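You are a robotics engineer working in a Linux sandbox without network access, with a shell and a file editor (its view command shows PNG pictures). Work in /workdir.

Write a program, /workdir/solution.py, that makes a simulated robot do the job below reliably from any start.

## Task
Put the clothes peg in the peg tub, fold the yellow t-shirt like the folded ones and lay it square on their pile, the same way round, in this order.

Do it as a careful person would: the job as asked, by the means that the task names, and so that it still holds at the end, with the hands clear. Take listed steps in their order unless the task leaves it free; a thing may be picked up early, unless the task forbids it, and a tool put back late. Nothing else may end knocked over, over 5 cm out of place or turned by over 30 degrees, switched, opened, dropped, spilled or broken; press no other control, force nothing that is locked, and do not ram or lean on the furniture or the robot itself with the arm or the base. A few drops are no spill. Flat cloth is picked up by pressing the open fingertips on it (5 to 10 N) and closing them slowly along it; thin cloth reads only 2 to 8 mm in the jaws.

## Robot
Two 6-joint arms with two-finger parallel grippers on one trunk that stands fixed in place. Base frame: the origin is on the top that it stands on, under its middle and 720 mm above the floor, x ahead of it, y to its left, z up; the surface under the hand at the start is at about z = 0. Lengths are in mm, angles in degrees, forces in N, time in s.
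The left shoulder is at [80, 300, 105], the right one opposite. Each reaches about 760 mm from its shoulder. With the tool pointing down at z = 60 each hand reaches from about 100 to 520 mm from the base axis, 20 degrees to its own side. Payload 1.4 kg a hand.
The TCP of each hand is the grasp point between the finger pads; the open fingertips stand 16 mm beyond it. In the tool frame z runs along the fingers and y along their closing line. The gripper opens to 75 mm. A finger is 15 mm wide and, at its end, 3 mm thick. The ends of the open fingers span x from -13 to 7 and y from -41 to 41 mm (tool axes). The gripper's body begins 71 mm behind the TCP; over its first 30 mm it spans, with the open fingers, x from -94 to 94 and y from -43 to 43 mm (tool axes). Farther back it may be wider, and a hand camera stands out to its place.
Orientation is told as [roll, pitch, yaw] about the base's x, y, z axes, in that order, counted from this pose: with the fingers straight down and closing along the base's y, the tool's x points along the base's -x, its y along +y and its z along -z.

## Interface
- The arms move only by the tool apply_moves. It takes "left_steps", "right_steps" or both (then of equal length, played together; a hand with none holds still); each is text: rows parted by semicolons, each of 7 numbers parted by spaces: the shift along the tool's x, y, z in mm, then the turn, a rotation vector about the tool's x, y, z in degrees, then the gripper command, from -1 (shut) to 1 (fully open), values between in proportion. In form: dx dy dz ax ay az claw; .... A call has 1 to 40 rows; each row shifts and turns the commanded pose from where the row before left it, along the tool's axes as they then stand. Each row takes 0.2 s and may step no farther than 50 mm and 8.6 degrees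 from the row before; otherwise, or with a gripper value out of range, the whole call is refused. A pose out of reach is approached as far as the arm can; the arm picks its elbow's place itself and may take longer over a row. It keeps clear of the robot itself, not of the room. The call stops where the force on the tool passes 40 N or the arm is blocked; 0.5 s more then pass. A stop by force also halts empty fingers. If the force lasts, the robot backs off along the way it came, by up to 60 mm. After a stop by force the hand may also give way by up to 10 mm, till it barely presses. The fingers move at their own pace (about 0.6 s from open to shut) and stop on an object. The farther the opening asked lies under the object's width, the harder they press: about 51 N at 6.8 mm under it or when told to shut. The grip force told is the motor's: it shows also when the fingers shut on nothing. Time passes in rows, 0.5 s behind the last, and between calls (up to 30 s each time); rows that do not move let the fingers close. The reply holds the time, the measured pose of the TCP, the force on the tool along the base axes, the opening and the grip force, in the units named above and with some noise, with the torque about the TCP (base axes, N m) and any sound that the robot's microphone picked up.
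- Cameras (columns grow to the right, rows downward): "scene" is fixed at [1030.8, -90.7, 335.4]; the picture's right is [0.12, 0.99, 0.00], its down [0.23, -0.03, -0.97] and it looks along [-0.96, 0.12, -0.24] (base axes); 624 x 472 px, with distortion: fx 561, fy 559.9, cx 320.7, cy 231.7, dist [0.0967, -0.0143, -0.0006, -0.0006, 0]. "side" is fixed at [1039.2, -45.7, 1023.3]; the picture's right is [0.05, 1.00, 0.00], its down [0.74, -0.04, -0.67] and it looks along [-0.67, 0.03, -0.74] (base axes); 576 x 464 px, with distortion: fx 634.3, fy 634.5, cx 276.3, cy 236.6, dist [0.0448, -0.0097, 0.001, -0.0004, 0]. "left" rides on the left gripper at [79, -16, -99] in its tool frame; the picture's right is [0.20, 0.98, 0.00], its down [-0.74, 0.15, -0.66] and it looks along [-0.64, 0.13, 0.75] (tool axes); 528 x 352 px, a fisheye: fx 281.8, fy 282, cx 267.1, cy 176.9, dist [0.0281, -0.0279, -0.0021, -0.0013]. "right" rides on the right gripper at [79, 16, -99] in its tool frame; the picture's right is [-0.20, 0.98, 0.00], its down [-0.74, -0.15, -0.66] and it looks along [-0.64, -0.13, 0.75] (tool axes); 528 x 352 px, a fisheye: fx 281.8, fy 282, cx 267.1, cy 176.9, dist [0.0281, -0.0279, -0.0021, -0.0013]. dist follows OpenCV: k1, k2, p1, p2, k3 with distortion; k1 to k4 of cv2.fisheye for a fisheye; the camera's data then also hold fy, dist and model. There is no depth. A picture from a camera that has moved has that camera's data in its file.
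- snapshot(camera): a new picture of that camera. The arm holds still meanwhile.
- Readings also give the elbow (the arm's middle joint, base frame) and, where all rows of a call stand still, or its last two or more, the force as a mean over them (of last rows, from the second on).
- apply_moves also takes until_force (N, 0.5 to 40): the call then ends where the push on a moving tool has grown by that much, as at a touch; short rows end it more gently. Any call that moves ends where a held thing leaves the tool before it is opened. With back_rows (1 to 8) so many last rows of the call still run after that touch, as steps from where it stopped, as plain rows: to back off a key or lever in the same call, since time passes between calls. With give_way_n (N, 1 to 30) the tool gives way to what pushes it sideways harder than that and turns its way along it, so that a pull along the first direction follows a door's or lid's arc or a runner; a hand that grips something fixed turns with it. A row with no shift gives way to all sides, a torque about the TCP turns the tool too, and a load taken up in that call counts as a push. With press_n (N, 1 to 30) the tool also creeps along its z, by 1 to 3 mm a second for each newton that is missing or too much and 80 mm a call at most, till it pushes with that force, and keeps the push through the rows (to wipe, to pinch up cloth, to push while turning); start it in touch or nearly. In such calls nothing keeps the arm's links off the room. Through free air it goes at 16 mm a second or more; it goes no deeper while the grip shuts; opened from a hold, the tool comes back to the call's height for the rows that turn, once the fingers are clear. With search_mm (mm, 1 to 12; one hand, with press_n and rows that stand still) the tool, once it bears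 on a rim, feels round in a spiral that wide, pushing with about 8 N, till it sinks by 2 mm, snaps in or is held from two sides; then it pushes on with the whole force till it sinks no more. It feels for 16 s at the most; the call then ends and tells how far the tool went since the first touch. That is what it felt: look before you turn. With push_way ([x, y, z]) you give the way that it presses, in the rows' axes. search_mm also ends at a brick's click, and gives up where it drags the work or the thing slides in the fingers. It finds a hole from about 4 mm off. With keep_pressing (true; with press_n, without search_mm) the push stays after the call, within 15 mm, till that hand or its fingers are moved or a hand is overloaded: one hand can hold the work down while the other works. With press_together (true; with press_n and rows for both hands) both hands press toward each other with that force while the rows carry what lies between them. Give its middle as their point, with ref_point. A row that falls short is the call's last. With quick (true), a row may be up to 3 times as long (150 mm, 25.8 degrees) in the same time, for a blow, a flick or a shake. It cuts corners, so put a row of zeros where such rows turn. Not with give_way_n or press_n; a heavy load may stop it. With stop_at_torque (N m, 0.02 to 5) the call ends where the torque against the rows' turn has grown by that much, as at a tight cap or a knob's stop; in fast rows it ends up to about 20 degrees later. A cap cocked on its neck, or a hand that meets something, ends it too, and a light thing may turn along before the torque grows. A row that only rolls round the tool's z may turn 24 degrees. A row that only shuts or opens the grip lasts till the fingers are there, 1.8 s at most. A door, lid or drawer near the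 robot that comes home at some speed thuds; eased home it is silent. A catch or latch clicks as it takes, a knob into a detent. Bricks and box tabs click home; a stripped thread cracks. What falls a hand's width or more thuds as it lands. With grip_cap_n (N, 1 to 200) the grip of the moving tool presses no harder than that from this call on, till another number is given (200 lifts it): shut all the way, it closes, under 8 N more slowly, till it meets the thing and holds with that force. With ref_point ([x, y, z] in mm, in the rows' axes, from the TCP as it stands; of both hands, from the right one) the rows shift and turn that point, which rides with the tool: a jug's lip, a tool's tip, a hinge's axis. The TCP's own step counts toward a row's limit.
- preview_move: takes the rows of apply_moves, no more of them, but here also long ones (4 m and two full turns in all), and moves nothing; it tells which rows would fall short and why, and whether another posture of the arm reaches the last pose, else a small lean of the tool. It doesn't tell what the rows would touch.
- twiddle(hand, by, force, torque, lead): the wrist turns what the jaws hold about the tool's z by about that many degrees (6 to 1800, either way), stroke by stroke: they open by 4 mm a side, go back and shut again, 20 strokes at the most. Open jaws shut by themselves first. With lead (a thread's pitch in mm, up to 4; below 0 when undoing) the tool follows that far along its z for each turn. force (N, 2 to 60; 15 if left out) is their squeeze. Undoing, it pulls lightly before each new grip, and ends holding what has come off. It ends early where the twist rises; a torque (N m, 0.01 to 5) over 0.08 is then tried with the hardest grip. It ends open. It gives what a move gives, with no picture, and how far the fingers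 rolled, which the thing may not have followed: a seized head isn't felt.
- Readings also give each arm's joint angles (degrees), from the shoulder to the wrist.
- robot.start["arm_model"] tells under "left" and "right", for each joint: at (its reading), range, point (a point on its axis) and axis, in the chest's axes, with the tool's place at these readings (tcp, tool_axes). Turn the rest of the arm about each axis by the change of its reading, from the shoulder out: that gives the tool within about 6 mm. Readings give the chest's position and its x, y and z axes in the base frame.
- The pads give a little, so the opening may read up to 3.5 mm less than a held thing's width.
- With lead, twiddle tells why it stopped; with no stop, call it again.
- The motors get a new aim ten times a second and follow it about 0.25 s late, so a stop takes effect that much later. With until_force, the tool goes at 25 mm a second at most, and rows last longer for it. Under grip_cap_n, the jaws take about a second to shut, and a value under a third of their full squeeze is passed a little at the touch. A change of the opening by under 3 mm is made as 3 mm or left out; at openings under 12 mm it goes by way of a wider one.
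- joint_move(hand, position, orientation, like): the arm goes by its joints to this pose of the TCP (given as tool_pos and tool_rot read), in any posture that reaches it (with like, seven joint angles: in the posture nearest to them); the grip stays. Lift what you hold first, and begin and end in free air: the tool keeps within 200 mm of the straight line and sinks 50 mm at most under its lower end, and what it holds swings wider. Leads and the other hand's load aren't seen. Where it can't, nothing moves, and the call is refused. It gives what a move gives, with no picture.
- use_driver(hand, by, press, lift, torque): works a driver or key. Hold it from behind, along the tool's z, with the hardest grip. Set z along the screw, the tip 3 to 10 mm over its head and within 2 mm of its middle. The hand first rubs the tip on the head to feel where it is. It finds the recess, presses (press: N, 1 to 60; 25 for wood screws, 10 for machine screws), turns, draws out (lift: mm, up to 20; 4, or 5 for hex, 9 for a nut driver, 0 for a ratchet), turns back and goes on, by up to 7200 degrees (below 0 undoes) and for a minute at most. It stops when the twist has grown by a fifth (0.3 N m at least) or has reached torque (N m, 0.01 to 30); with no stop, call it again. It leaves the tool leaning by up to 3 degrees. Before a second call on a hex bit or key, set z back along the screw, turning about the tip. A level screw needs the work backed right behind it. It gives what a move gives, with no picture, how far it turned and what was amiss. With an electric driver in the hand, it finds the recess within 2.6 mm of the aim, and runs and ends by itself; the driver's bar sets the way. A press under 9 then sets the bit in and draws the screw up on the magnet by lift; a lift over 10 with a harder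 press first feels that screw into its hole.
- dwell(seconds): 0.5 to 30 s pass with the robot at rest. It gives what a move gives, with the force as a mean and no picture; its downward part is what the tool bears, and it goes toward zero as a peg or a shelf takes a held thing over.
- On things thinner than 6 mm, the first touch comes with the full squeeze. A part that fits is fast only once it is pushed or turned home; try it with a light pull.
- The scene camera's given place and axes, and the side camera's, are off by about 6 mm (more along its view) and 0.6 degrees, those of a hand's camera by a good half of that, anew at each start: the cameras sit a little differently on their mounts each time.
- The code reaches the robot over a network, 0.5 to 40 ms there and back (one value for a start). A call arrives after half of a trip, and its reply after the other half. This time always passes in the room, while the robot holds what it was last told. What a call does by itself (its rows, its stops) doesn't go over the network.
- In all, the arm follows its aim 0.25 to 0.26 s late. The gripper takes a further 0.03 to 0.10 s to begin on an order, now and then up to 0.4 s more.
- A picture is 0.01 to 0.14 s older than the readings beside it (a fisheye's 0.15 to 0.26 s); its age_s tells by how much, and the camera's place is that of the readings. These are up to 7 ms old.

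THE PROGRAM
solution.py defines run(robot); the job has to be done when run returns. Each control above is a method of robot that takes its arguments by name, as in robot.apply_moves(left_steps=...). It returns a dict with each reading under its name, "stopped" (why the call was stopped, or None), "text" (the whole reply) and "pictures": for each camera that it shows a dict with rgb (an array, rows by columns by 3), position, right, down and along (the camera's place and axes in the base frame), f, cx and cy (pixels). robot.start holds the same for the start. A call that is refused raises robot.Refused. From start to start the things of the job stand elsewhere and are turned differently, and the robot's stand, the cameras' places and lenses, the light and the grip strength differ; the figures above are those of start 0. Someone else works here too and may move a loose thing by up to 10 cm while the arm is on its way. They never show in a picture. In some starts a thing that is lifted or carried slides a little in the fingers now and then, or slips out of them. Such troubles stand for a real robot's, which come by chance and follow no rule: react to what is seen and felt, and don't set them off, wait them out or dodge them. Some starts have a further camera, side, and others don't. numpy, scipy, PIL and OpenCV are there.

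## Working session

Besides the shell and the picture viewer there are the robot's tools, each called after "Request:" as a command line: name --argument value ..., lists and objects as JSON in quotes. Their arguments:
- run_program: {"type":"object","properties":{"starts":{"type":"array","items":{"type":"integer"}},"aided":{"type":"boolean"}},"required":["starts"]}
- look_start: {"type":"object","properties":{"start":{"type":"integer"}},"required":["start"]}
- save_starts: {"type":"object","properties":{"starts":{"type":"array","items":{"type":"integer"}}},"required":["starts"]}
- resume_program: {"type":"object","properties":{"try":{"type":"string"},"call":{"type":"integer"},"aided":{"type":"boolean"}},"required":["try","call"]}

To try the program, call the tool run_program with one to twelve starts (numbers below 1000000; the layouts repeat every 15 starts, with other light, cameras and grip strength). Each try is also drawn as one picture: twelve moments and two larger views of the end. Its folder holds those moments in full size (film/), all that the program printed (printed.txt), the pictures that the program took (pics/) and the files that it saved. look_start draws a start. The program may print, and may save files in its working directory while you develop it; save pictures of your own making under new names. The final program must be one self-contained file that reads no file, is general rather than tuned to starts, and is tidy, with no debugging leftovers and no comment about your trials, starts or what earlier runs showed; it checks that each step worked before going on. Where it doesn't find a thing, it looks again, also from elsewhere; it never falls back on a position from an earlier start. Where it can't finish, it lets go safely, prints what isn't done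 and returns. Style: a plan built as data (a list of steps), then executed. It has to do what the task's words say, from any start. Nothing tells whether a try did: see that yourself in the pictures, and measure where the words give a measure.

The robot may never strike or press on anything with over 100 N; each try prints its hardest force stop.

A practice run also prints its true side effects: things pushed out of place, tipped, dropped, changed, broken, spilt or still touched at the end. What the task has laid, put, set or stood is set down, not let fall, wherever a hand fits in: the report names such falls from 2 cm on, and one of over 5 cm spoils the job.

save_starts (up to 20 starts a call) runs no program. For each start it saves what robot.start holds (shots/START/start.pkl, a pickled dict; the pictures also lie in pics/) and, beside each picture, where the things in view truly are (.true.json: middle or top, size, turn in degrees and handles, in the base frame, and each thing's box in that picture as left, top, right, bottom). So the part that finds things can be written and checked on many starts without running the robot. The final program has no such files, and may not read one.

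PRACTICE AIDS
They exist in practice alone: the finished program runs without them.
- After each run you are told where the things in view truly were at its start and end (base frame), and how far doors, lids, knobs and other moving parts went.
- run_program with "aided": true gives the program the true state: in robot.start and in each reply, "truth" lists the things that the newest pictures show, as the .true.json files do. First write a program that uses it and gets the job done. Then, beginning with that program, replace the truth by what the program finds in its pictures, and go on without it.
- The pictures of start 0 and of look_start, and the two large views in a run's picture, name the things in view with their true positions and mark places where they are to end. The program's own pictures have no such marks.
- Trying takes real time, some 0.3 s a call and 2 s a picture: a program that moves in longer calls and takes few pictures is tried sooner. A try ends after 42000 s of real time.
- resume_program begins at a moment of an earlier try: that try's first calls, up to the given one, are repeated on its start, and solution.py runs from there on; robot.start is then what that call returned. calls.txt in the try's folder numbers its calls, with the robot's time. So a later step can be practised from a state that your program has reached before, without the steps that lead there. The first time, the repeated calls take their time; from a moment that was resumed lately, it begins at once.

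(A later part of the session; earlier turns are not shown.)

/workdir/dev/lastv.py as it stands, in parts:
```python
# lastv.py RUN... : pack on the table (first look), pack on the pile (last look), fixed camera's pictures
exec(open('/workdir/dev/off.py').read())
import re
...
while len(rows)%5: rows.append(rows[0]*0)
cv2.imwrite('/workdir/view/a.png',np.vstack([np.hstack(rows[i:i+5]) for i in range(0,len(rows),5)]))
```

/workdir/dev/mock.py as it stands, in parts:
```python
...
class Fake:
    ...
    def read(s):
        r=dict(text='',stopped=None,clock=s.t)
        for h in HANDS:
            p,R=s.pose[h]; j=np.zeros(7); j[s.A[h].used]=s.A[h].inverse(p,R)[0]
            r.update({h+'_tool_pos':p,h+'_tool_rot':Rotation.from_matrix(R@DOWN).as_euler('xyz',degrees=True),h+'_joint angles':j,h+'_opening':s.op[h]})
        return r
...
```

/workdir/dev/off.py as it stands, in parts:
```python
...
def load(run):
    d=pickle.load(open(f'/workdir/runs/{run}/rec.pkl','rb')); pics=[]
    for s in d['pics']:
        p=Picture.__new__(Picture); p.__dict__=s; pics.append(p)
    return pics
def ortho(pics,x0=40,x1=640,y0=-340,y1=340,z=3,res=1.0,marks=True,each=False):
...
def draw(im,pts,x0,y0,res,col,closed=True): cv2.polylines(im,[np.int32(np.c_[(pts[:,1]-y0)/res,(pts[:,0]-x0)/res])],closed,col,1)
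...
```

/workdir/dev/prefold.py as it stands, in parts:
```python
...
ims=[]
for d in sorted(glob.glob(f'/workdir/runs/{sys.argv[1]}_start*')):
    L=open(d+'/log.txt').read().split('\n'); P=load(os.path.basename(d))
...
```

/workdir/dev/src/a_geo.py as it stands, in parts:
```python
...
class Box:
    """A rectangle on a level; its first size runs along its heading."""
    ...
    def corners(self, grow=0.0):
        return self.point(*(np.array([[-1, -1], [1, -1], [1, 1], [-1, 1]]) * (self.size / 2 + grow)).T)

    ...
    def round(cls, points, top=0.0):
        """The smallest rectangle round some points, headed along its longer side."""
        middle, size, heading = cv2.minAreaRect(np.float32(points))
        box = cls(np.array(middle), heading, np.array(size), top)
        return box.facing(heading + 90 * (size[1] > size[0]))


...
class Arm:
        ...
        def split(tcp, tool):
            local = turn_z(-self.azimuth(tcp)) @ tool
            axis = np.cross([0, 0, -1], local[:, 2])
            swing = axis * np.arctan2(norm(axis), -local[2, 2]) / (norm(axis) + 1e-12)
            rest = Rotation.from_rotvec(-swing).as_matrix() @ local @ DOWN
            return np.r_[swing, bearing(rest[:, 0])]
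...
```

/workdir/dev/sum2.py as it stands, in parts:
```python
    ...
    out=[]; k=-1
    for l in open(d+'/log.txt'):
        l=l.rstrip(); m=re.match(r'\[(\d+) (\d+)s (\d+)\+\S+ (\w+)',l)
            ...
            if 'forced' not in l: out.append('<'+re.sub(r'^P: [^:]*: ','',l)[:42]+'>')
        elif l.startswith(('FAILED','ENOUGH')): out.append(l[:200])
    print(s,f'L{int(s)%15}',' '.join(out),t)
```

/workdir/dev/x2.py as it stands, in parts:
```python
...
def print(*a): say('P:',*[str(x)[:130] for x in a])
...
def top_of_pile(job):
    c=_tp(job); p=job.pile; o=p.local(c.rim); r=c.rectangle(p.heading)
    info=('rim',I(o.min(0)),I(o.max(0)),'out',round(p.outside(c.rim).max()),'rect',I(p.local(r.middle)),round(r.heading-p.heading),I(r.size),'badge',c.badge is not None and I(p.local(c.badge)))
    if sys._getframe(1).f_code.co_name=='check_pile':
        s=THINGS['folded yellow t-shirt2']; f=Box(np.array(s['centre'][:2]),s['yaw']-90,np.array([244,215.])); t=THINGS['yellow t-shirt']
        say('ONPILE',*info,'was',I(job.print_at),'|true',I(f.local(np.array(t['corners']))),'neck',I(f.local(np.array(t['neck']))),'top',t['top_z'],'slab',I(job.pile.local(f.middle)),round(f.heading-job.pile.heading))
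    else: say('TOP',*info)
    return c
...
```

Request:
run_program --starts '[180,181,182,183,184,185,187,190,191,192,193,194]' --aided true

```text
start 180: the program ran to its end; ended at 313 s after 231 calls; force stops 0; side effects: none; picture: runs/070_start180/film.png
truly, at the start (base frame, mm): clothes peg middle [438.0, -93.0, 9.0], turned 17.0 degrees; tub top [285.0, -222.0, 4.0], turned 76.0 degrees; yellow t-shirt middle [300.0, 235.0, 26.0], its own corners (two of the hem, then the upper outer ends) [[351.0, 266.0, 6.0], [332.0, 216.0, 2.0], [285.0, 267.0, 1.0], [324.0, 91.0, 7.0]], the middle of its top edge [266.0, 191.0, 2.0], 21% lying open; peg tub middle [285.0, -222.0, 25.0], turned 76.0 degrees; price sign middle [363.0, -535.0, 48.0], turned 90.0 degrees; coin plate middle [415.0, -535.0, 38.0], turned 90.0 degrees; parts block middle [383.0, -535.0, 24.0], turned 90.0 degrees; centre rod middle [310.0, -535.0, 70.0], turned 90.0 degrees; chute plate middle [475.0, -535.0, 35.0], turned 90.0 degrees; dosing wheel middle [213.0, -535.0, 21.0], turned 90.0 degrees; folded yellow t-shirt middle [216.0, 572.0, 31.0], turned 102.0 degrees; folded yellow t-shirt middle [222.0, 584.0, 52.0], turned 101.0 degrees; folded yellow t-shirt middle [220.0, 579.0, 10.0], turned 99.0 degrees; coin box middle [392.0, -661.0, 51.0], turned 105.0 degrees; domed lid middle [248.0, -665.0, 24.0], turned 90.0 degrees
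truly, at the end (base frame, mm): clothes peg middle [267.0, -222.0, 13.0], turned -15.0 degrees; tub top [277.0, -222.0, 4.0], turned 76.0 degrees; yellow t-shirt middle [236.0, 583.0, 75.0], its own corners (two of the hem, then the upper outer ends) [[174.0, 490.0, 67.0], [134.0, 610.0, 65.0], [235.0, 580.0, 67.0], [230.0, 559.0, 83.0]], the middle of its top edge [122.0, 563.0, 67.0], 29% lying open; folded yellow t-shirt middle [224.0, 572.0, 52.0], turned 100.0 degrees; folded yellow t-shirt middle [219.0, 569.0, 31.0], turned 101.0 degrees; folded yellow t-shirt middle [221.0, 576.0, 10.0], turned 101.0 degrees; centre rod middle [310.0, -535.0, 70.0], turned 90.0 degrees; price sign middle [363.0, -535.0, 48.0], turned 90.0 degrees; dosing wheel middle [213.0, -535.0, 21.0], turned 90.0 degrees; coin plate middle [415.0, -535.0, 38.0], turned 90.0 degrees; parts block middle [383.0, -535.0, 24.0], turned 90.0 degrees; chute plate middle [475.0, -535.0, 35.0], turned 90.0 degrees; domed lid middle [248.0, -665.0, 24.0], turned 90.0 degrees; coin box middle [392.0, -661.0, 51.0], turned 105.0 degrees
truly, parts that move: window handle turns from 0 (shut) to 90 (open) degrees: 0 at the start, 0 to 0 on the way, 0 at the end

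start 181: the program ran to its end; ended at 311 s after 232 calls; force stops 0; side effects: none; picture: runs/070_start181/film.png
truly, at the start (base frame, mm): clothes peg middle [396.0, -100.0, 9.0], turned 107.0 degrees; tub top [283.0, -115.0, 4.0], turned -83.0 degrees; yellow t-shirt middle [275.0, 207.0, 26.0], its own corners (two of the hem, then the upper outer ends) [[329.0, 232.0, 6.0], [304.0, 184.0, 2.0], [264.0, 240.0, 1.0], [281.0, 61.0, 7.0]], the middle of its top edge [236.0, 167.0, 2.0], 20% lying open; peg tub middle [283.0, -115.0, 25.0], turned -83.0 degrees; folded yellow t-shirt middle [253.0, 509.0, 31.0], turned 116.0 degrees; folded yellow t-shirt middle [256.0, 515.0, 52.0], turned 115.0 degrees; folded yellow t-shirt middle [255.0, 517.0, 10.0], turned 113.0 degrees; chute plate middle [425.0, -585.0, 35.0], turned 90.0 degrees; coin plate middle [365.0, -585.0, 38.0], turned 90.0 degrees; price sign middle [313.0, -585.0, 48.0], turned 90.0 degrees; parts block middle [333.0, -585.0, 24.0], turned 90.0 degrees; centre rod middle [260.0, -585.0, 70.0], turned 90.0 degrees; dosing wheel middle [163.0, -585.0, 21.0], turned 90.0 degrees; coin box middle [342.0, -711.0, 51.0], turned 105.0 degrees
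truly, at the end (base frame, mm): clothes peg middle [286.0, -113.0, 13.0], turned 9.0 degrees; tub top [285.0, -115.0, 4.0], turned -83.0 degrees; yellow t-shirt middle [277.0, 518.0, 75.0], its own corners (two of the hem, then the upper outer ends) [[211.0, 391.0, 69.0], [166.0, 545.0, 74.0], [284.0, 495.0, 80.0], [282.0, 557.0, 68.0]], the middle of its top edge [165.0, 489.0, 71.0], 28% lying open; folded yellow t-shirt middle [271.0, 516.0, 52.0], turned 110.0 degrees; folded yellow t-shirt middle [268.0, 509.0, 31.0], turned 111.0 degrees; folded yellow t-shirt middle [270.0, 514.0, 10.0], turned 109.0 degrees; centre rod middle [260.0, -585.0, 70.0], turned 90.0 degrees; price sign middle [313.0, -585.0, 48.0], turned 90.0 degrees; coin plate middle [365.0, -585.0, 38.0], turned 90.0 degrees; parts block middle [333.0, -585.0, 24.0], turned 90.0 degrees; chute plate middle [425.0, -585.0, 35.0], turned 90.0 degrees; dosing wheel middle [163.0, -585.0, 21.0], turned 90.0 degrees; coin box middle [342.0, -711.0, 51.0], turned 105.0 degrees

start 182: the program ran to its end; ended at 327 s after 242 calls; force stops 0; side effects: none; picture: runs/070_start182/film.png
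truly, at the start (base frame, mm): clothes peg middle [441.0, -139.0, 9.0], turned -84.0 degrees; tub top [193.0, -6.0, 4.0], turned 173.0 degrees; yellow t-shirt middle [290.0, 246.0, 26.0], its own corners (two of the hem, then the upper outer ends) [[342.0, 276.0, 6.0], [322.0, 226.0, 2.0], [276.0, 278.0, 1.0], [310.0, 102.0, 7.0]], the middle of its top edge [255.0, 203.0, 2.0], 20% lying open; price sign middle [363.0, -535.0, 48.0], turned 90.0 degrees; coin plate middle [415.0, -535.0, 38.0], turned 90.0 degrees; parts block middle [383.0, -535.0, 24.0], turned 90.0 degrees; chute plate middle [475.0, -535.0, 35.0], turned 90.0 degrees; centre rod middle [310.0, -535.0, 70.0], turned 90.0 degrees; folded yellow t-shirt middle [237.0, 533.0, 52.0], turned 70.0 degrees; folded yellow t-shirt middle [232.0, 532.0, 31.0], turned 71.0 degrees; folded yellow t-shirt middle [239.0, 534.0, 10.0], turned 68.0 degrees; dosing wheel middle [213.0, -535.0, 21.0], turned 90.0 degrees; peg tub middle [193.0, -6.0, 25.0], turned 173.0 degrees; coin box middle [392.0, -661.0, 51.0], turned 105.0 degrees; domed lid middle [248.0, -665.0, 24.0], turned 90.0 degrees
truly, at the end (base frame, mm): clothes peg middle [195.0, -5.0, 13.0], turned -100.0 degrees; tub top [195.0, -5.0, 4.0], turned 173.0 degrees; yellow t-shirt middle [253.0, 529.0, 76.0], its own corners (two of the hem, then the upper outer ends) [[138.0, 484.0, 68.0], [192.0, 593.0, 67.0], [293.0, 549.0, 70.0], [254.0, 532.0, 86.0]], the middle of its top edge [133.0, 547.0, 66.0], 28% lying open; folded yellow t-shirt middle [243.0, 535.0, 52.0], turned 79.0 degrees; folded yellow t-shirt middle [240.0, 542.0, 31.0], turned 80.0 degrees; centre rod middle [310.0, -535.0, 70.0], turned 90.0 degrees; folded yellow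 t-shirt middle [243.0, 544.0, 10.0], turned 78.0 degrees; price sign middle [363.0, -535.0, 48.0], turned 90.0 degrees; dosing wheel middle [213.0, -535.0, 21.0], turned 90.0 degrees; coin plate middle [415.0, -535.0, 38.0], turned 90.0 degrees; parts block middle [383.0, -535.0, 24.0], turned 90.0 degrees; chute plate middle [475.0, -535.0, 35.0], turned 90.0 degrees; domed lid middle [248.0, -665.0, 24.0], turned 90.0 degrees; coin box middle [392.0, -661.0, 51.0], turned 105.0 degrees
truly, parts that move: window handle turns from 0 (shut) to 90 (open) degrees: 0 at the start, 0 to 0 on the way, 0 at the end

start 183: the program ran to its end; ended at 346 s after 255 calls; force stops 0; side effects: none; picture: runs/070_start183/film.png
truly, at the start (base frame, mm): clothes peg middle [292.0, -249.0, 9.0], turned -141.0 degrees; tub top [304.0, -72.0, 4.0], turned 103.0 degrees; yellow t-shirt middle [313.0, 272.0, 26.0], its own corners (two of the hem, then the upper outer ends) [[365.0, 302.0, 6.0], [345.0, 252.0, 2.0], [300.0, 304.0, 1.0], [333.0, 128.0, 7.0]], the middle of its top edge [278.0, 229.0, 2.0], 20% lying open; price sign middle [363.0, -535.0, 48.0], turned 90.0 degrees; coin plate middle [415.0, -535.0, 38.0], turned 90.0 degrees; parts block middle [383.0, -535.0, 24.0], turned 90.0 degrees; chute plate middle [475.0, -535.0, 35.0], turned 90.0 degrees; centre rod middle [310.0, -535.0, 70.0], turned 90.0 degrees; peg tub middle [304.0, -72.0, 25.0], turned 103.0 degrees; folded yellow t-shirt middle [198.0, 532.0, 52.0], turned 85.0 degrees; folded yellow t-shirt middle [194.0, 530.0, 31.0], turned 86.0 degrees; dosing wheel middle [213.0, -535.0, 21.0], turned 90.0 degrees; folded yellow t-shirt middle [200.0, 538.0, 10.0],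 turned 83.0 degrees; coin box middle [392.0, -661.0, 51.0], turned 105.0 degrees; domed lid middle [248.0, -665.0, 24.0], turned 90.0 degrees
truly, at the end (base frame, mm): clothes peg middle [301.0, -71.0, 13.0], turned -165.0 degrees; tub top [303.0, -72.0, 4.0], turned 102.0 degrees; yellow t-shirt middle [204.0, 544.0, 74.0], its own corners (two of the hem, then the upper outer ends) [[120.0, 485.0, 68.0], [131.0, 562.0, 71.0], [222.0, 571.0, 67.0], [190.0, 531.0, 84.0]], the middle of its top edge [80.0, 536.0, 64.0], 30% lying open; folded yellow t-shirt middle [197.0, 535.0, 52.0], turned 94.0 degrees; folded yellow t-shirt middle [189.0, 525.0, 31.0], turned 95.0 degrees; folded yellow t-shirt middle [192.0, 531.0, 10.0], turned 92.0 degrees; centre rod middle [310.0, -535.0, 70.0], turned 90.0 degrees; price sign middle [363.0, -535.0, 48.0], turned 90.0 degrees; dosing wheel middle [213.0, -535.0, 21.0], turned 90.0 degrees; coin plate middle [415.0, -535.0, 38.0], turned 90.0 degrees; parts block middle [383.0, -535.0, 24.0], turned 90.0 degrees; chute plate middle [475.0, -535.0, 35.0], turned 90.0 degrees; domed lid middle [248.0, -665.0, 24.0], turned 90.0 degrees; coin box middle [392.0, -661.0, 51.0], turned 105.0 degrees
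truly, parts that move: window handle turns from 0 (shut) to 90 (open) degrees: 0 at the start, 0 to 0 on the way, 0 at the end

start 184: the program ran to its end; ended at 341 s after 249 calls; force stops 1, the hardest at 40 N; side effects: none; picture: runs/070_start184/film.png
truly, at the start (base frame, mm): clothes peg middle [330.0, -42.0, 9.0], turned 71.0 degrees; tub top [459.0, -180.0, 4.0], turned 176.0 degrees; yellow t-shirt middle [303.0, 218.0, 26.0], its own corners (two of the hem, then the upper outer ends) [[353.0, 251.0, 6.0], [335.0, 200.0, 2.0], [287.0, 249.0, 1.0], [331.0, 75.0, 7.0]], the middle of its top edge [270.0, 173.0, 2.0], 20% lying open; peg tub middle [459.0, -180.0, 25.0], turned 176.0 degrees; price sign middle [363.0, -535.0, 48.0], turned 90.0 degrees; coin plate middle [415.0, -535.0, 38.0], turned 90.0 degrees; parts block middle [383.0, -535.0, 24.0], turned 90.0 degrees; chute plate middle [475.0, -535.0, 35.0], turned 90.0 degrees; centre rod middle [310.0, -535.0, 70.0], turned 90.0 degrees; dosing wheel middle [213.0, -535.0, 21.0], turned 90.0 degrees; folded yellow t-shirt middle [244.0, 624.0, 52.0], turned 60.0 degrees; folded yellow t-shirt middle [238.0, 619.0, 31.0], turned 61.0 degrees; coin box middle [392.0, -661.0, 51.0], turned 105.0 degrees; folded yellow t-shirt middle [246.0, 622.0, 10.0], turned 58.0 degrees; domed lid middle [248.0, -665.0, 24.0], turned 90.0 degrees
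truly, at the end (base frame, mm): clothes peg middle [466.0, -179.0, 13.0], turned -8.0 degrees; tub top [461.0, -176.0, 4.0], turned 176.0 degrees; yellow t-shirt middle [263.0, 637.0, 74.0], its own corners (two of the hem, then the upper outer ends) [[165.0, 620.0, 69.0], [196.0, 703.0, 72.0], [326.0, 674.0, 71.0], [206.0, 580.0, 88.0]], the middle of its top edge [144.0, 680.0, 64.0], 30% lying open; folded yellow t-shirt middle [250.0, 631.0, 52.0], turned 70.0 degrees; folded yellow t-shirt middle [248.0, 638.0, 31.0], turned 71.0 degrees; folded yellow t-shirt middle [252.0, 639.0, 10.0], turned 70.0 degrees; centre rod middle [310.0, -535.0, 70.0], turned 90.0 degrees; price sign middle [363.0, -535.0, 48.0], turned 90.0 degrees; dosing wheel middle [213.0, -535.0, 21.0], turned 90.0 degrees; coin plate middle [415.0, -535.0, 38.0], turned 90.0 degrees; parts block middle [383.0, -535.0, 24.0], turned 90.0 degrees; chute plate middle [475.0, -535.0, 35.0], turned 90.0 degrees; coin box middle [392.0, -661.0, 51.0], turned 105.0 degrees; domed lid middle [248.0, -665.0, 24.0], turned 90.0 degrees
truly, parts that move: window handle turns from 0 (shut) to 90 (open) degrees: 0 at the start, 0 to 0 on the way, 0 at the end

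start 185: the program ran to its end; ended at 291 s after 218 calls; force stops 0; side effects: none; picture: runs/070_start185/film.png
truly, at the start (base frame, mm): clothes peg middle [381.0, -64.0, 9.0], turned -85.0 degrees; tub top [251.0, -104.0, 4.0], turned -49.0 degrees; yellow t-shirt middle [300.0, 264.0, 26.0], its own corners (two of the hem, then the upper outer ends) [[357.0, 282.0, 6.0], [326.0, 238.0, 2.0], [294.0, 299.0, 1.0], [287.0, 119.0, 7.0]], the middle of its top edge [256.0, 230.0, 2.0], 20% lying open; price sign middle [363.0, -535.0, 48.0], turned 90.0 degrees; coin plate middle [415.0, -535.0, 38.0], turned 90.0 degrees; parts block middle [383.0, -535.0, 24.0], turned 90.0 degrees; centre rod middle [310.0, -535.0, 70.0], turned 90.0 degrees; chute plate middle [475.0, -535.0, 35.0], turned 90.0 degrees; peg tub middle [251.0, -104.0, 25.0], turned -49.0 degrees; dosing wheel middle [213.0, -535.0, 21.0], turned 90.0 degrees; folded yellow t-shirt middle [211.0, 564.0, 31.0], turned 121.0 degrees; folded yellow t-shirt middle [213.0, 570.0, 52.0], turned 120.0 degrees; folded yellow t-shirt middle [213.0, 572.0, 10.0], turned 118.0 degrees; coin box middle [392.0, -661.0, 51.0], turned 105.0 degrees; domed lid middle [248.0, -665.0, 24.0], turned 90.0 degrees
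truly, at the end (base frame, mm): clothes peg middle [252.0, -99.0, 13.0], turned -138.0 degrees; tub top [249.0, -101.0, 4.0], turned -49.0 degrees; yellow t-shirt middle [235.0, 594.0, 76.0], its own corners (two of the hem, then the upper outer ends) [[201.0, 493.0, 66.0], [126.0, 614.0, 66.0], [252.0, 626.0, 69.0], [234.0, 547.0, 86.0]], the middle of its top edge [123.0, 541.0, 64.0], 28% lying open; folded yellow t-shirt middle [227.0, 583.0, 52.0], turned 117.0 degrees; folded yellow t-shirt middle [225.0, 576.0, 31.0], turned 118.0 degrees; folded yellow t-shirt middle [226.0, 582.0, 10.0], turned 116.0 degrees; centre rod middle [310.0, -535.0, 70.0], turned 90.0 degrees; price sign middle [363.0, -535.0, 48.0], turned 90.0 degrees; dosing wheel middle [213.0, -535.0, 21.0], turned 90.0 degrees; coin plate middle [415.0, -535.0, 38.0], turned 90.0 degrees; parts block middle [383.0, -535.0, 24.0], turned 90.0 degrees; chute plate middle [475.0, -535.0, 35.0], turned 90.0 degrees; domed lid middle [248.0, -665.0, 24.0], turned 90.0 degrees; coin box middle [392.0, -661.0, 51.0], turned 105.0 degrees
truly, parts that move: window handle turns from 0 (shut) to 90 (open) degrees: 0 at the start, 0 to 0 on the way, 0 at the end

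start 187: the program ran to its end; ended at 663 s after 470 calls; force stops 0; side effects: none; picture: runs/070_start187/film.png
truly, at the start (base frame, mm): clothes peg middle [348.0, -465.0, 9.0], turned -73.0 degrees; tub top [266.0, -316.0, 4.0], turned 75.0 degrees; yellow t-shirt middle [206.0, -28.0, 26.0], its own corners (two of the hem, then the upper outer ends) [[264.0, -13.0, 6.0], [231.0, -56.0, 2.0], [201.0, 6.0, 1.0], [188.0, -173.0, 7.0]], the middle of its top edge [161.0, -61.0, 2.0], 20% lying open; folded yellow t-shirt middle [285.0, 341.0, 52.0], turned 65.0 degrees; folded yellow t-shirt middle [280.0, 337.0, 31.0], turned 66.0 degrees; folded yellow t-shirt middle [287.0, 339.0, 10.0], turned 64.0 degrees; centre rod middle [260.0, -785.0, 70.0], turned 90.0 degrees; dosing wheel middle [163.0, -785.0, 21.0], turned 90.0 degrees; price sign middle [313.0, -785.0, 48.0], turned 90.0 degrees; parts block middle [333.0, -785.0, 24.0], turned 90.0 degrees; domed lid middle [198.0, -915.0, 24.0], turned 90.0 degrees; peg tub middle [266.0, -316.0, 25.0], turned 75.0 degrees; coin box middle [342.0, -911.0, 51.0], turned 105.0 degrees
truly, at the end (base frame, mm): clothes peg middle [270.0, -320.0, 13.0], turned -13.0 degrees; tub top [266.0, -320.0, 4.0], turned 75.0 degrees; yellow t-shirt middle [249.0, -75.0, 17.0], its own corners (two of the hem, then the upper outer ends) [[342.0, -47.0, 2.0], [267.0, 192.0, 4.0], [270.0, 70.0, 1.0], [322.0, -256.0, 37.0]], the middle of its top edge [251.0, -189.0, 2.0], 27% lying open; folded yellow t-shirt middle [299.0, 387.0, 52.0], turned 83.0 degrees; folded yellow t-shirt middle [294.0, 387.0, 31.0], turned 84.0 degrees; folded yellow t-shirt middle [300.0, 394.0, 10.0], turned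 82.0 degrees; peg tub middle [266.0, -320.0, 25.0], turned 75.0 degrees
truly, parts that move: window handle turns from 0 (shut) to 90 (open) degrees: 0 at the start, 0 to 0 on the way, 0 at the end

start 190: the program ran to its end; ended at 618 s after 502 calls; force stops 0; side effects: none; picture: runs/070_start190/film.png
truly, at the start (base frame, mm): clothes peg middle [374.0, -14.0, 9.0], turned 114.0 degrees; tub top [228.0, -201.0, 4.0], turned 34.0 degrees; yellow t-shirt middle [216.0, 217.0, 26.0], its own corners (two of the hem, then the upper outer ends) [[264.0, 251.0, 6.0], [249.0, 200.0, 2.0], [199.0, 247.0, 1.0], [250.0, 75.0, 7.0]], the middle of its top edge [185.0, 170.0, 2.0], 20% lying open; peg tub middle [228.0, -201.0, 25.0], turned 34.0 degrees; chute plate middle [375.0, -535.0, 35.0], turned 90.0 degrees; coin plate middle [315.0, -535.0, 38.0], turned 90.0 degrees; parts block middle [283.0, -535.0, 24.0], turned 90.0 degrees; price sign middle [263.0, -535.0, 48.0], turned 90.0 degrees; centre rod middle [210.0, -535.0, 70.0], turned 90.0 degrees; dosing wheel middle [113.0, -535.0, 21.0], turned 90.0 degrees; coin box middle [292.0, -661.0, 51.0], turned 105.0 degrees; folded yellow t-shirt middle [173.0, 626.0, 31.0], turned 88.0 degrees; folded yellow t-shirt middle [177.0, 630.0, 52.0], turned 87.0 degrees; folded yellow t-shirt middle [179.0, 634.0, 10.0], turned 86.0 degrees
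truly, at the end (base frame, mm): clothes peg middle [228.0, -212.0, 21.0], turned 34.0 degrees; tub top [230.0, -203.0, 13.0], turned 34.0 degrees; yellow t-shirt middle [244.0, -10.0, 12.0], its own corners (two of the hem, then the upper outer ends) [[312.0, -161.0, 7.0], [404.0, 131.0, 13.0], [267.0, 247.0, 4.0], [187.0, -246.0, 1.0]], the middle of its top edge [256.0, -14.0, 6.0], 44% lying open; peg tub middle [232.0, -206.0, 34.0], turned 34.0 degrees; price sign middle [263.0, -535.0, 48.0], turned 90.0 degrees

start 191: the program ran to its end; ended at 312 s after 242 calls; force stops 0; side effects: none; picture: runs/070_start191/film.png
truly, at the start (base frame, mm): clothes peg middle [265.0, -49.0, 9.0], turned -107.0 degrees; tub top [407.0, -221.0, 4.0], turned 109.0 degrees; yellow t-shirt middle [321.0, 227.0, 26.0], its own corners (two of the hem, then the upper outer ends) [[363.0, 269.0, 6.0], [356.0, 216.0, 2.0], [299.0, 254.0, 1.0], [378.0, 92.0, 7.0]], the middle of its top edge [298.0, 176.0, 2.0], 20% lying open; peg tub middle [407.0, -221.0, 25.0], turned 109.0 degrees; folded yellow t-shirt middle [290.0, 500.0, 52.0], turned 95.0 degrees; folded yellow t-shirt middle [283.0, 489.0, 31.0], turned 96.0 degrees; price sign middle [363.0, -535.0, 48.0], turned 90.0 degrees; coin plate middle [415.0, -535.0, 38.0], turned 90.0 degrees; folded yellow t-shirt middle [288.0, 498.0, 10.0], turned 94.0 degrees; parts block middle [383.0, -535.0, 24.0], turned 90.0 degrees; chute plate middle [475.0, -535.0, 35.0], turned 90.0 degrees; centre rod middle [310.0, -535.0, 70.0], turned 90.0 degrees; dosing wheel middle [213.0, -535.0, 21.0], turned 90.0 degrees; coin box middle [392.0, -661.0, 51.0], turned 105.0 degrees; domed lid middle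 [248.0, -665.0, 24.0], turned 90.0 degrees
truly, at the end (base frame, mm): clothes peg middle [409.0, -218.0, 13.0], turned -164.0 degrees; tub top [406.0, -220.0, 4.0], turned 109.0 degrees; yellow t-shirt middle [318.0, 507.0, 75.0], its own corners (two of the hem, then the upper outer ends) [[225.0, 432.0, 75.0], [224.0, 555.0, 69.0], [325.0, 503.0, 67.0], [312.0, 443.0, 89.0]], the middle of its top edge [197.0, 503.0, 64.0], 28% lying open; folded yellow t-shirt middle [304.0, 490.0, 52.0], turned 91.0 degrees; folded yellow t-shirt middle [296.0, 484.0, 31.0], turned 92.0 degrees; folded yellow t-shirt middle [303.0, 491.0, 10.0], turned 90.0 degrees; centre rod middle [310.0, -535.0, 70.0], turned 90.0 degrees; price sign middle [363.0, -535.0, 48.0], turned 90.0 degrees; dosing wheel middle [213.0, -535.0, 21.0], turned 90.0 degrees; coin plate middle [415.0, -535.0, 38.0], turned 90.0 degrees; parts block middle [383.0, -535.0, 24.0], turned 90.0 degrees; chute plate middle [475.0, -535.0, 35.0], turned 90.0 degrees; domed lid middle [248.0, -665.0, 24.0], turned 90.0 degrees; coin box middle [392.0, -661.0, 51.0], turned 105.0 degrees
truly, parts that move: window handle turns from 0 (shut) to 90 (open) degrees: 0 at the start, 0 to 0 on the way, 0 at the end

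start 192: the program ran to its end; ended at 294 s after 217 calls; force stops 0; side effects: none; picture: runs/070_start192/film.png
truly, at the start (base frame, mm): clothes peg middle [420.0, -144.0, 9.0], turned -140.0 degrees; tub top [239.0, -137.0, 4.0], turned 77.0 degrees; yellow t-shirt middle [257.0, 174.0, 26.0], its own corners (two of the hem, then the upper outer ends) [[303.0, 212.0, 6.0], [292.0, 160.0, 2.0], [238.0, 203.0, 1.0], [302.0, 35.0, 7.0]], the middle of its top edge [230.0, 126.0, 2.0], 20% lying open; peg tub middle [239.0, -137.0, 25.0], turned 77.0 degrees; price sign middle [363.0, -535.0, 48.0], turned 90.0 degrees; coin plate middle [415.0, -535.0, 38.0], turned 90.0 degrees; parts block middle [383.0, -535.0, 24.0], turned 90.0 degrees; centre rod middle [310.0, -535.0, 70.0], turned 90.0 degrees; chute plate middle [475.0, -535.0, 35.0], turned 90.0 degrees; dosing wheel middle [213.0, -535.0, 21.0], turned 90.0 degrees; folded yellow t-shirt middle [204.0, 546.0, 31.0], turned 112.0 degrees; folded yellow t-shirt middle [208.0, 552.0, 52.0], turned 111.0 degrees; folded yellow t-shirt middle [207.0, 551.0, 10.0], turned 109.0 degrees; coin box middle [392.0, -661.0, 51.0], turned 105.0 degrees
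truly, at the end (base frame, mm): clothes peg middle [242.0, -137.0, 13.0], turned -107.0 degrees; tub top [241.0, -137.0, 4.0], turned 76.0 degrees; yellow t-shirt middle [233.0, 553.0, 75.0], its own corners (two of the hem, then the upper outer ends) [[189.0, 503.0, 74.0], [145.0, 589.0, 72.0], [217.0, 523.0, 73.0], [311.0, 477.0, 73.0]], the middle of its top edge [119.0, 515.0, 64.0], 29% lying open; folded yellow t-shirt middle [221.0, 546.0, 52.0], turned 108.0 degrees; folded yellow t-shirt middle [217.0, 538.0, 31.0], turned 109.0 degrees; folded yellow t-shirt middle [219.0, 543.0, 10.0], turned 108.0 degrees; centre rod middle [310.0, -535.0, 70.0], turned 90.0 degrees; price sign middle [363.0, -535.0, 48.0], turned 90.0 degrees; dosing wheel middle [213.0, -535.0, 21.0], turned 90.0 degrees; coin plate middle [415.0, -535.0, 38.0], turned 90.0 degrees; parts block middle [383.0, -535.0, 24.0], turned 90.0 degrees; chute plate middle [475.0, -535.0, 35.0], turned 90.0 degrees; domed lid middle [248.0, -665.0, 24.0], turned 90.0 degrees; coin box middle [392.0, -661.0, 51.0], turned 105.0 degrees
truly, parts that move: window handle turns from 0 (shut) to 90 (open) degrees: 0 at the start, 0 to 0 on the way, 0 at the end

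start 193: the program ran to its end; ended at 551 s after 412 calls; force stops 0; side effects: none; picture: runs/070_start193/film.png
truly, at the start (base frame, mm): clothes peg middle [417.0, -224.0, 9.0], turned -88.0 degrees; tub top [357.0, -58.0, 4.0], turned 11.0 degrees; yellow t-shirt middle [217.0, 256.0, 26.0], its own corners (two of the hem, then the upper outer ends) [[265.0, 293.0, 6.0], [251.0, 241.0, 2.0], [199.0, 286.0, 1.0], [257.0, 116.0, 7.0]], the middle of its top edge [189.0, 209.0, 2.0], 20% lying open; price sign middle [363.0, -535.0, 48.0], turned 90.0 degrees; coin plate middle [415.0, -535.0, 38.0], turned 90.0 degrees; parts block middle [383.0, -535.0, 24.0], turned 90.0 degrees; centre rod middle [310.0, -535.0, 70.0], turned 90.0 degrees; peg tub middle [357.0, -58.0, 25.0], turned 11.0 degrees; chute plate middle [475.0, -535.0, 35.0], turned 90.0 degrees; folded yellow t-shirt middle [341.0, 583.0, 31.0], turned 110.0 degrees; folded yellow t-shirt middle [345.0, 590.0, 52.0], turned 109.0 degrees; folded yellow t-shirt middle [343.0, 588.0, 10.0], turned 108.0 degrees; dosing wheel middle [213.0, -535.0, 21.0], turned 90.0 degrees; coin box middle [392.0, -661.0, 51.0], turned 105.0 degrees
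truly, at the end (base frame, mm): clothes peg middle [367.0, -66.0, 13.0], turned -167.0 degrees; tub top [361.0, -64.0, 4.0], turned 10.0 degrees; yellow t-shirt middle [379.0, 588.0, 76.0], its own corners (two of the hem, then the upper outer ends) [[327.0, 478.0, 64.0], [271.0, 616.0, 79.0], [388.0, 649.0, 70.0], [376.0, 528.0, 92.0]], the middle of its top edge [261.0, 537.0, 64.0], 29% lying open; folded yellow t-shirt middle [361.0, 579.0, 52.0], turned 109.0 degrees; folded yellow t-shirt middle [350.0, 577.0, 31.0], turned 108.0 degrees; folded yellow t-shirt middle [347.0, 579.0, 10.0], turned 107.0 degrees; centre rod middle [310.0, -535.0, 70.0], turned 90.0 degrees; price sign middle [363.0, -535.0, 48.0], turned 90.0 degrees; dosing wheel middle [213.0, -535.0, 21.0], turned 90.0 degrees; coin plate middle [415.0, -535.0, 38.0], turned 90.0 degrees; parts block middle [383.0, -535.0, 24.0], turned 90.0 degrees; domed lid middle [248.0, -665.0, 24.0], turned 90.0 degrees; chute plate middle [475.0, -535.0, 35.0], turned 90.0 degrees; coin box middle [392.0, -661.0, 51.0], turned 105.0 degrees
truly, parts that move: window handle turns from 0 (shut) to 90 (open) degrees: 0 at the start, 0 to 0 on the way, 0 at the end

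start 194: the program ran to its end; ended at 302 s after 222 calls; force stops 0; side effects: none; picture: runs/070_start194/film.png
truly, at the start (base frame, mm): clothes peg middle [390.0, -262.0, 9.0], turned -143.0 degrees; tub top [250.0, -352.0, 4.0], turned -83.0 degrees; yellow t-shirt middle [203.0, -73.0, 26.0], its own corners (two of the hem, then the upper outer ends) [[261.0, -60.0, 6.0], [227.0, -102.0, 2.0], [199.0, -39.0, 1.0], [180.0, -218.0, 7.0]], the middle of its top edge [157.0, -105.0, 2.0], 20% lying open; folded yellow t-shirt middle [323.0, 239.0, 52.0], turned 94.0 degrees; folded yellow t-shirt middle [316.0, 229.0, 31.0], turned 96.0 degrees; folded yellow t-shirt middle [320.0, 238.0, 10.0], turned 93.0 degrees; peg tub middle [250.0, -352.0, 25.0], turned -83.0 degrees
truly, at the end (base frame, mm): clothes peg middle [254.0, -351.0, 13.0], turned -172.0 degrees; tub top [249.0, -354.0, 4.0], turned -83.0 degrees; yellow t-shirt middle [310.0, 242.0, 75.0], its own corners (two of the hem, then the upper outer ends) [[212.0, 155.0, 67.0], [246.0, 296.0, 68.0], [334.0, 249.0, 67.0], [288.0, 214.0, 85.0]], the middle of its top edge [185.0, 241.0, 64.0], 28% lying open; folded yellow t-shirt middle [301.0, 236.0, 52.0], turned 91.0 degrees; folded yellow t-shirt middle [293.0, 238.0, 31.0], turned 92.0 degrees; folded yellow t-shirt middle [299.0, 243.0, 10.0], turned 90.0 degrees; peg tub middle [249.0, -354.0, 25.0], turned -83.0 degrees
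truly, parts that move: window handle turns from 0 (shut) to 90 (open) degrees: 0 at the start, 0 to 0 on the way, 0 at the end
```

```bash
cd /workdir; sed -i "s/elif l.startswith(('FAILED','ENOUGH'))/elif l.startswith('scene'): out.append(l[:75])\n        elif l.startswith(('FAILED','ENOUGH'))/" dev/sum2.py; python3 dev/sum2.py 070 | cut -c1-1100
cat > dev/finv.py <<'EOF'
# finv.py RUN [starts]: the last look from above at the pile, with the true slab, and the oblique look
exec(open('/workdir/dev/off.py').read())
rows=[]
for d in sorted(glob.glob(f'/workdir/runs/{sys.argv[1]}_start*')):
    st=d.split('start')[1]
    if len(sys.argv)>2 and st not in sys.argv[2:]: continue
    if 'ONPILE' not in open(d+'/log.txt').read(): continue
    P=load(os.path.basename(d)); p=P[-1]; s=p.truth['folded yellow t-shirt2']; m=s['centre']; X=[m[0]-170,m[0]+170,m[1]-170,m[1]+170]
    im=ortho([p],*X,res=1.25,z=80)[:272,:272].copy(); draw(im,Box(np.array(m[:2]),s['yaw']-90,np.array([244,215.])).corners(),X[0],X[2],1.25,(0,0,255))
    im=cv2.warpAffine(im,cv2.getRotationMatrix2D((136,136),-(s['yaw']-90),1),(272,272)); cv2.putText(im,st,(5,14),0,.5,(255,255,255),1); rows.append(im)
while len(rows)%5: rows.append(rows[0]*0)
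cv2.imwrite('/workdir/view/a.png',np.vstack([np.hstack(rows[i:i+5]) for i in range(0,len(rows),5)]))
EOF
python3 dev/finv.py 070
```

```text
180 L0 0:- s529 1:Efh s325 n(-3.8,488,2.4) #fold 
     6:pack [229,215] out [-16,6] badge [26,4] under 230 own [[-81,-68],[-88,53],[-17,-10],[-16,-22]] top 45.0 
     ONPILE rim [-123,-117] [124,120] out 12 rect [4,5] 4 [230,227] badge [21,11] was [26,4] |true neck [-102,9] top 99.0 slab [-3,-4] 2
     scene [[-92,117],[-80,-109],[119,-92],[106,116]] neck [-102,9] top 99.0 [22 2526
181 L1 0:- s527 1:E s536 2:Eh s292 n(-3.8,478,1.6) #fold 
     7:pack [218,216] out [-10,12] badge [28,0] under 227 own [[-103,-87],[-86,61],[-7,-29],[4,39]] top 42.0 
     ONPILE rim [-124,-117] [110,113] out 9 rect [-2,-1] 0 [219,220] badge [20,-4] was [28,0] |true neck [-109,10] top 98.0 slab [-2,-2] 1
     scene [[-104,106],[-101,-105],[100,-110],[111,104]] neck [-109,11] top 98.0 2857
182 L2 0:- s531 1:E s531 2:Eh s335 n(-2.5,485,1.2) #fold 
     7:pack [226,214] out [-17,8] badge [25,-6] under 233 own [[-96,-64],[-66,41],[42,18],[4,2]] top 40.0 
     ONPILE rim [-120,-113] [117,109] out 8 rect [2,-5] 2 [222,210] badge [19,-14] was [25,-6] |true neck [-109,-10] top 101.0 slab [0,-3] 1
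     scene [[-102,-97],[108,-109],[112,105],[-106,84]] neck [-110,-9] top 100.0  2951
183 L3 0:- s558 1:E s527 2:Eh s341 n(-1.8,484,1.3) #fold 
     7:pack [227,220] out [-12,11] badge [22,4] under 219 own [[-86,-48],[-71,25],[19,25],[-18,-12]] top 43.0 
     ONPILE rim [-128,-106] [119,127] out 20 rect [0,11] 0 [231,221] badge [15,11] was [22,4] |true neck [-115,8] top 97.0 slab [0,-2] 1
     scene [[-99,117],[-105,-91],[107,-101],[110,115]] neck [-117,9] top 96.0 [1 3042
184 L4 0:- s520 1:E s356 s341 n(-7.2,473,1.2) #fold 
     6:pack [224,222] out [-17,11] badge [25,2] under 208 own [[-76,-36],[-78,44],[57,50],[-32,-71]] top 47.0 !push_pil-force <a move was cut short (stopped in row 5 (le> 
     ONPILE rim [-130,-116] [118,129] out 26 rect [-1,9] 2 [228,229] badge [17,11] was [25,2] |true neck [-115,8] top 96.0 slab [-3,0] 2
     scene [[-95,-98],[118,-99],[94,132],[-121,81]] neck [-116,10] top 96.0 [252 2846
185 L5 0:- s529 1:Efh s317 n(-5.2,470,1.1) #fold 
     6:pack [226,220] out [-17,12] badge [22,5] under 212 own [[-72,-57],[-74,73],[34,20],[-16,-41]] top 39.0 
     ONPILE rim [-123,-106] [116,117] out 14 rect [0,6] 0 [222,215] badge [21,9] was [22,6] |true neck [-111,10] top 98.0 slab [1,3] 1
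     scene [[-111,100],[-104,-79],[105,-101],[110,114]] neck [-112,10] top 98.0  2758
187 L7 0:- s562 1:Efh s311 n(-3.8,431,1.2) 2:H s489 3:Eh s304 n(-3.0,445,1.0) 4:H s473 5:Eh s307 n(-2.5,393,1.2) 6:H s520 7:Eh s294 n(-1.8,396,1.3) 8:H s485 9:Eh s303 n(-3.2,410,1.1) 10:H s511 11:Eh s305 n(2.2,402,0.9) 12:H s469 13:Eh s297 n(4.8,378,1.4) 14:H s483 15:Eh s315 n(4.0,421,2.4) 16:Hh s292 17:Hfh s327 n(-11.2,456,3.8) 18:H s412 s546 19:E s430 s496 20:Eh ENOUGH <the pile doesn't stand where it should.> <the pile doesn't stand where it should.> <the pile doesn't stand where it should.> scene [[-36,-219],[6,-640],[104,-655],[-8,-197]] neck [23,-578] top 48.0 [3 6776
190 L10 0:- s508 1:Eh s323 n(2.0,483,4.7) #fold !fold_inw-slip <a move was cut short (stopped in row 4 (ri> n(0.8,484,2.7) 
     9:pack [236,220] out [-20,24] badge [-23,-5] under 236 own [[-45,-43],[-21,61],[-19,4],[51,-84]] top 43.0 <something sticks out of the folded t-shirt> 10:-f s317 s484 11:Ef s449 s594 12:E s445 s554 13:E s418 s520 14:E s393 s555 15:Efh s397 s418 s524 16:E s487 17:E s457 s535 18:Eh s449 s489 19:Eh ENOUGH 6796
191 L11 0:- s519 1:Efh s321 !draw_on-reach n(-8.0,469,1.6) #fold !fold_inw-reach <a move was cut short (out of reach).> n(-8.8,477,1.1) 
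     8:pack [225,232] out [-22,10] badge [27,8] under 209 own [[-89,-73],[-82,61],[-4,-11],[-4,-63]] top 42.0 
     ONPILE rim [-120,-105] [123,130] out 21 rect [5,13] 1 [227,227] badge [24,21] was [27,8] |true neck [-106,14] top 99.0 slab [0,0] 2
     scene [[-99,116],[-88,-83],[115,-96],[103,127]] neck [-107,15] top 99.0 [30 2720
192 L12 0:- s530 1:Efh s306 n(-5.0,453,1.3) #fold 
     6:pack [218,230] out [-21,15] badge [15,6] under 167 own [[-56,-45],[-68,65],[-32,-28],[40,-85]] top 47.0 
     ONPILE rim [-122,-123] [118,122] out 11 rect [3,1] 2 [224,232] badge [14,6] was [15,6] |true neck [-107,3] top 97.0 slab [-2,-2] 1
     scene [[-102,108],[-80,-113],[113,-99],[108,113]] neck [-107,2] top 97.0 [2 2516
193 L13 0:- s525 1:Eh s325 n(-7.5,459,1.2) #fold !fold_inw-slip <a move was cut short (stopped in row 4 (ri> n(-8.2,474,18.5) !fold_inw-slip <a move was cut short (stopped in row 3 (ri> n(-6.2,480,6.4) <the t-shirt's sides aren't folded in.> 9:- s438 s560 10:E s497 11:Eh s310 n(-7.2,450,1.1) #fold 
     17:pack [229,227] out [-19,13] badge [15,-7] under 172 own [[-70,-88],[-80,64],[39,54],[-8,-53]] top 50.0 
     ONPILE rim [-129,-117] [125,123] out 18 rect [2,-1] 5 [230,224] badge [12,-6] was [15,-7] |true neck [-111,-10] top 98.0 slab [-4,-1] 2
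     scene [[-93,98],[-97,-98],[123,-101],[97,122]] neck [-108,-7] top 98.0 [347 5164
194 L14 0:- s542 1:Efh s303 n(-4.5,464,2.2) #fold 
     6:pack [224,216] out [-15,12] badge [16,13] under 217 own [[-94,-86],[-71,51],[22,16],[-23,-17]] top 41.0 
     ONPILE rim [-128,-110] [120,119] out 14 rect [0,3] 3 [232,218] badge [11,12] was [16,12] |true neck [-116,9] top 97.0 slab [-2,-1] 2
     scene [[-113,102],[-101,-96],[116,-95],[103,116]] neck [-116,7] top 97.0 [2 2712
```

View /workdir/view/a.png

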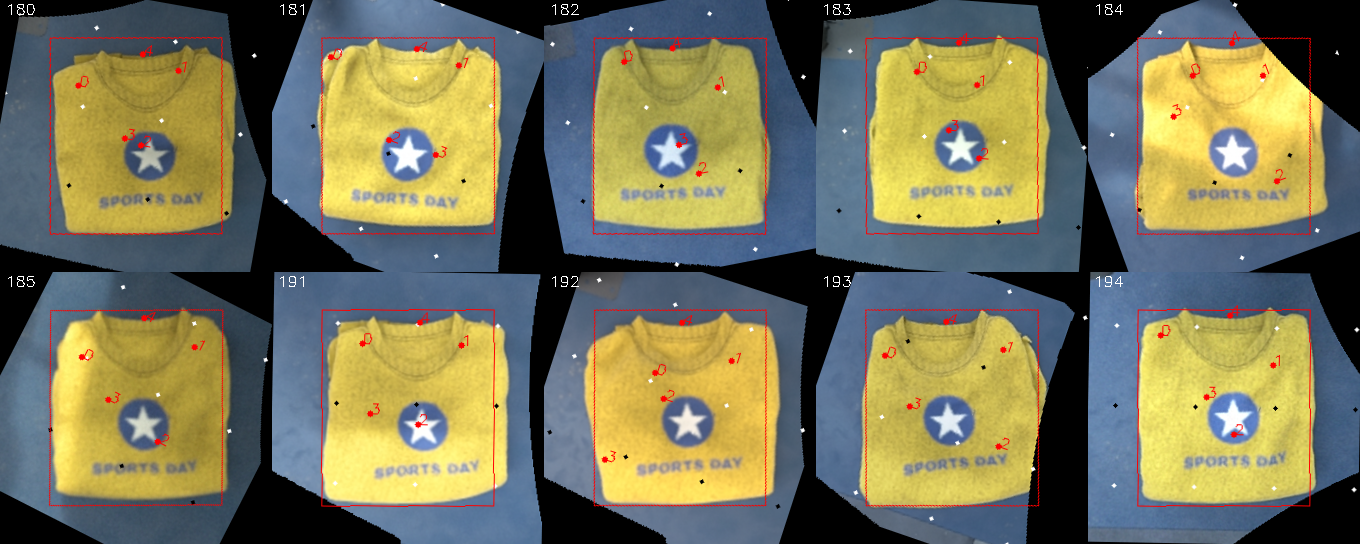

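```bash
cd /workdir; cat dev/pick.py; R=2.6 C=5 X=0,620,-340,340 python3 dev/pick.py 070 187:1 187:2 187:3 187:4 187:6 187:8 187:10 187:12 187:14 187:16; python3 - <<'EOF'
import pickle
for s in 187,194,181,190:
    r=pickle.load(open(f'/workdir/runs/070_start{s}/rec.pkl','rb')); t=r['boxes']['table']; print(s,t['middle'].round(),t['heading'],t['size'].round())
EOF
grep -n "draw_on\|stretch\|turn_in" runs/070_start187/log.txt | sed -n 8,22p | cut -c1-260
```

```text
# pick.py run start:index ... : orthos of the index-th overlook ; env X window, R res, C columns
exec(open('/workdir/dev/off.py').read())
run=sys.argv[1]; ims=[]; res=float(os.environ.get('R',1.4)); C=int(os.environ.get('C',3))
X=[int(v) for v in os.environ.get('X','30,600,-300,340').split(',')]
for a in sys.argv[2:]:
    s,*ks=a.split(':'); d=f'{run}_start{s}'; P=load(d)
    G=[g for g in groups_of(P)[int(os.environ.get('SKIP',8)):] if len(g)==2 and {p.hand for p in g}=={'left','right'}]
    for k in ks:
        if not -len(G)<=int(k)<len(G): continue
        im=ortho(G[int(k)],*X,res=res,z=float(os.environ.get('Z',3))); cv2.putText(im,f'{s}:{k}',(5,18),0,.6,(255,255,255),2); ims.append(im)
while len(ims)%C: ims.append(ims[0]*0)
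cv2.imwrite('/workdir/view/a.png',np.vstack([np.hstack(ims[i:i+C]) for i in range(0,len(ims),C)]))
187 [195. -13.] 0.5 [ 590. 1194.]
194 [194. -13.] 0.5 [ 589. 1201.]
181 [195. 186.] 0.0 [ 590. 1196.]
190 [172. 237.] -0.5 [ 540. 1200.]
76:[100 828s 125+0.8] stretch |l [350,240,420]e[0,-11,0] h-8 t66 lv-10 F[2,-4,7] op1.6 |r [349,-315,418]e[-1,12,-2] h-1 t66 lv-3 F[1,0,3] op2.4 T [[361,-212,83],[363,115,89],[357,228,416],[348,-316,409],[342,-50,321]]
77:[101 839s 126+0.8] stretch |l [348,249,419]e[-2,-17,-1] h-7 t66 lv-9 F[-1,-4,-7] op1.6 |r [350,-322,417]e[0,20,-3] h-1 t66 lv-5 F[-1,7,-5] op2.6 T [[361,-211,89],[366,115,95],[355,237,415],[349,-323,409],[341,-50,332]]
79:[102 901s 130+4.3] draw_on |l [246,233,16]e[2,-9,2] h-0 t2 lv-2 F[1,0,4] op1.6 |r [244,-315,18]e[0,5,4] h-0 t2 lv2 F[-5,2,0] op2.4
88:[112 1006s 142+2.2] stretch |l [508,142,516]e[-2,-4,-2] h-43 t84 lv74 F[-6,3,-11] op2.4 |r [509,-144,512]e[-2,2,-6] h43 t84 lv-75 F[-6,-2,-12] op2.2 T [[554,-148,497],[554,99,515],[554,192,216],[583,-192,214],[569,-13,130]]
89:[113 1016s 143+0.7] stretch |l [511,153,510]e[1,-5,-8] h-46 t83 lv76 F[4,-2,5] op2.4 |r [512,-152,509]e[2,6,-9] h46 t83 lv-76 F[7,6,10] op2.2 T [[560,-151,495],[558,110,512],[535,193,206],[550,-202,203],[499,-14,126]]
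90:[114 1026s 143+0.8] stretch |l [511,157,510]e[1,-8,-8] h-47 t83 lv76 F[2,-2,2] op2.4 |r [511,-159,509]e[1,7,-9] h47 t83 lv-77 F[3,2,3] op2.2 T [[560,-155,496],[559,114,515],[540,199,208],[542,-213,203],[529,-15,127]]
92:[115 1106s 148+4.8] draw_on |l [71,152,15]e[1,-3,1] h-150 t1 lv1 F[-1,-1,2] op2.4 |r [71,-148,18]e[1,7,4] h150 t2 lv-2 F[1,0,0] op2.2
93:[116 1150s 150+2.1] turn_in_corner |l [89,76,21]e[0,1,-1] h-168 t28 lv22 F[0,0,4] op2.4
94:[117 1194s 153+2.3] turn_in_corner |l [242,190,186]e[2,0,-4] h-120 t14 lv14 F[2,0,3] op24.3
95:[118 1235s 155+2.1] turn_in_corner |r [89,-72,22]e[0,-2,0] h167 t28 lv-22 F[1,0,3] op2.2
96:[119 1270s 157+2.2] turn_in_corner |r [238,-189,186]e[-2,1,-4] h120 t12 lv-12 F[-4,-1,-6] op24.3
105:[128 1387s 168+1.7] stretch |l [352,171,417]e[2,-3,-3] h-13 t65 lv-21 F[3,1,6] op2.4 |r [350,-249,413]e[0,1,-7] h6 t66 lv9 F[-1,2,-1] op3.4 T [[362,-194,23],[389,135,47],[370,172,432],[356,-243,433],[400,-59,319]]
106:[129 1401s 169+0.8] stretch |l [351,189,420]e[1,-5,0] h-12 t66 lv-19 F[1,-3,5] op2.4 |r [351,-265,415]e[1,5,-5] h4 t66 lv6 F[0,2,2] op3.4 T [[344,-186,28],[377,138,55],[368,188,435],[358,-257,435],[408,-60,352]]
107:[130 1413s 170+0.7] stretch |l [350,202,420]e[0,-6,0] h-11 t66 lv-17 F[0,-2,2] op2.4 |r [349,-276,417]e[-1,9,-3] h3 t66 lv3 F[3,-1,6] op3.5 T [[335,-184,36],[347,143,63],[367,201,436],[356,-268,436],[413,-61,381]]
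108:[131 1427s 171+0.9] stretch |l [351,211,420]e[1,-13,0] h-11 t66 lv-15 F[3,-1,8] op2.4 |r [350,-287,417]e[0,14,-3] h2 t66 lv2 F[-2,3,-8] op3.5 T [[336,-184,42],[352,142,67],[366,208,435],[357,-277,437],[413,-63,394]]
```

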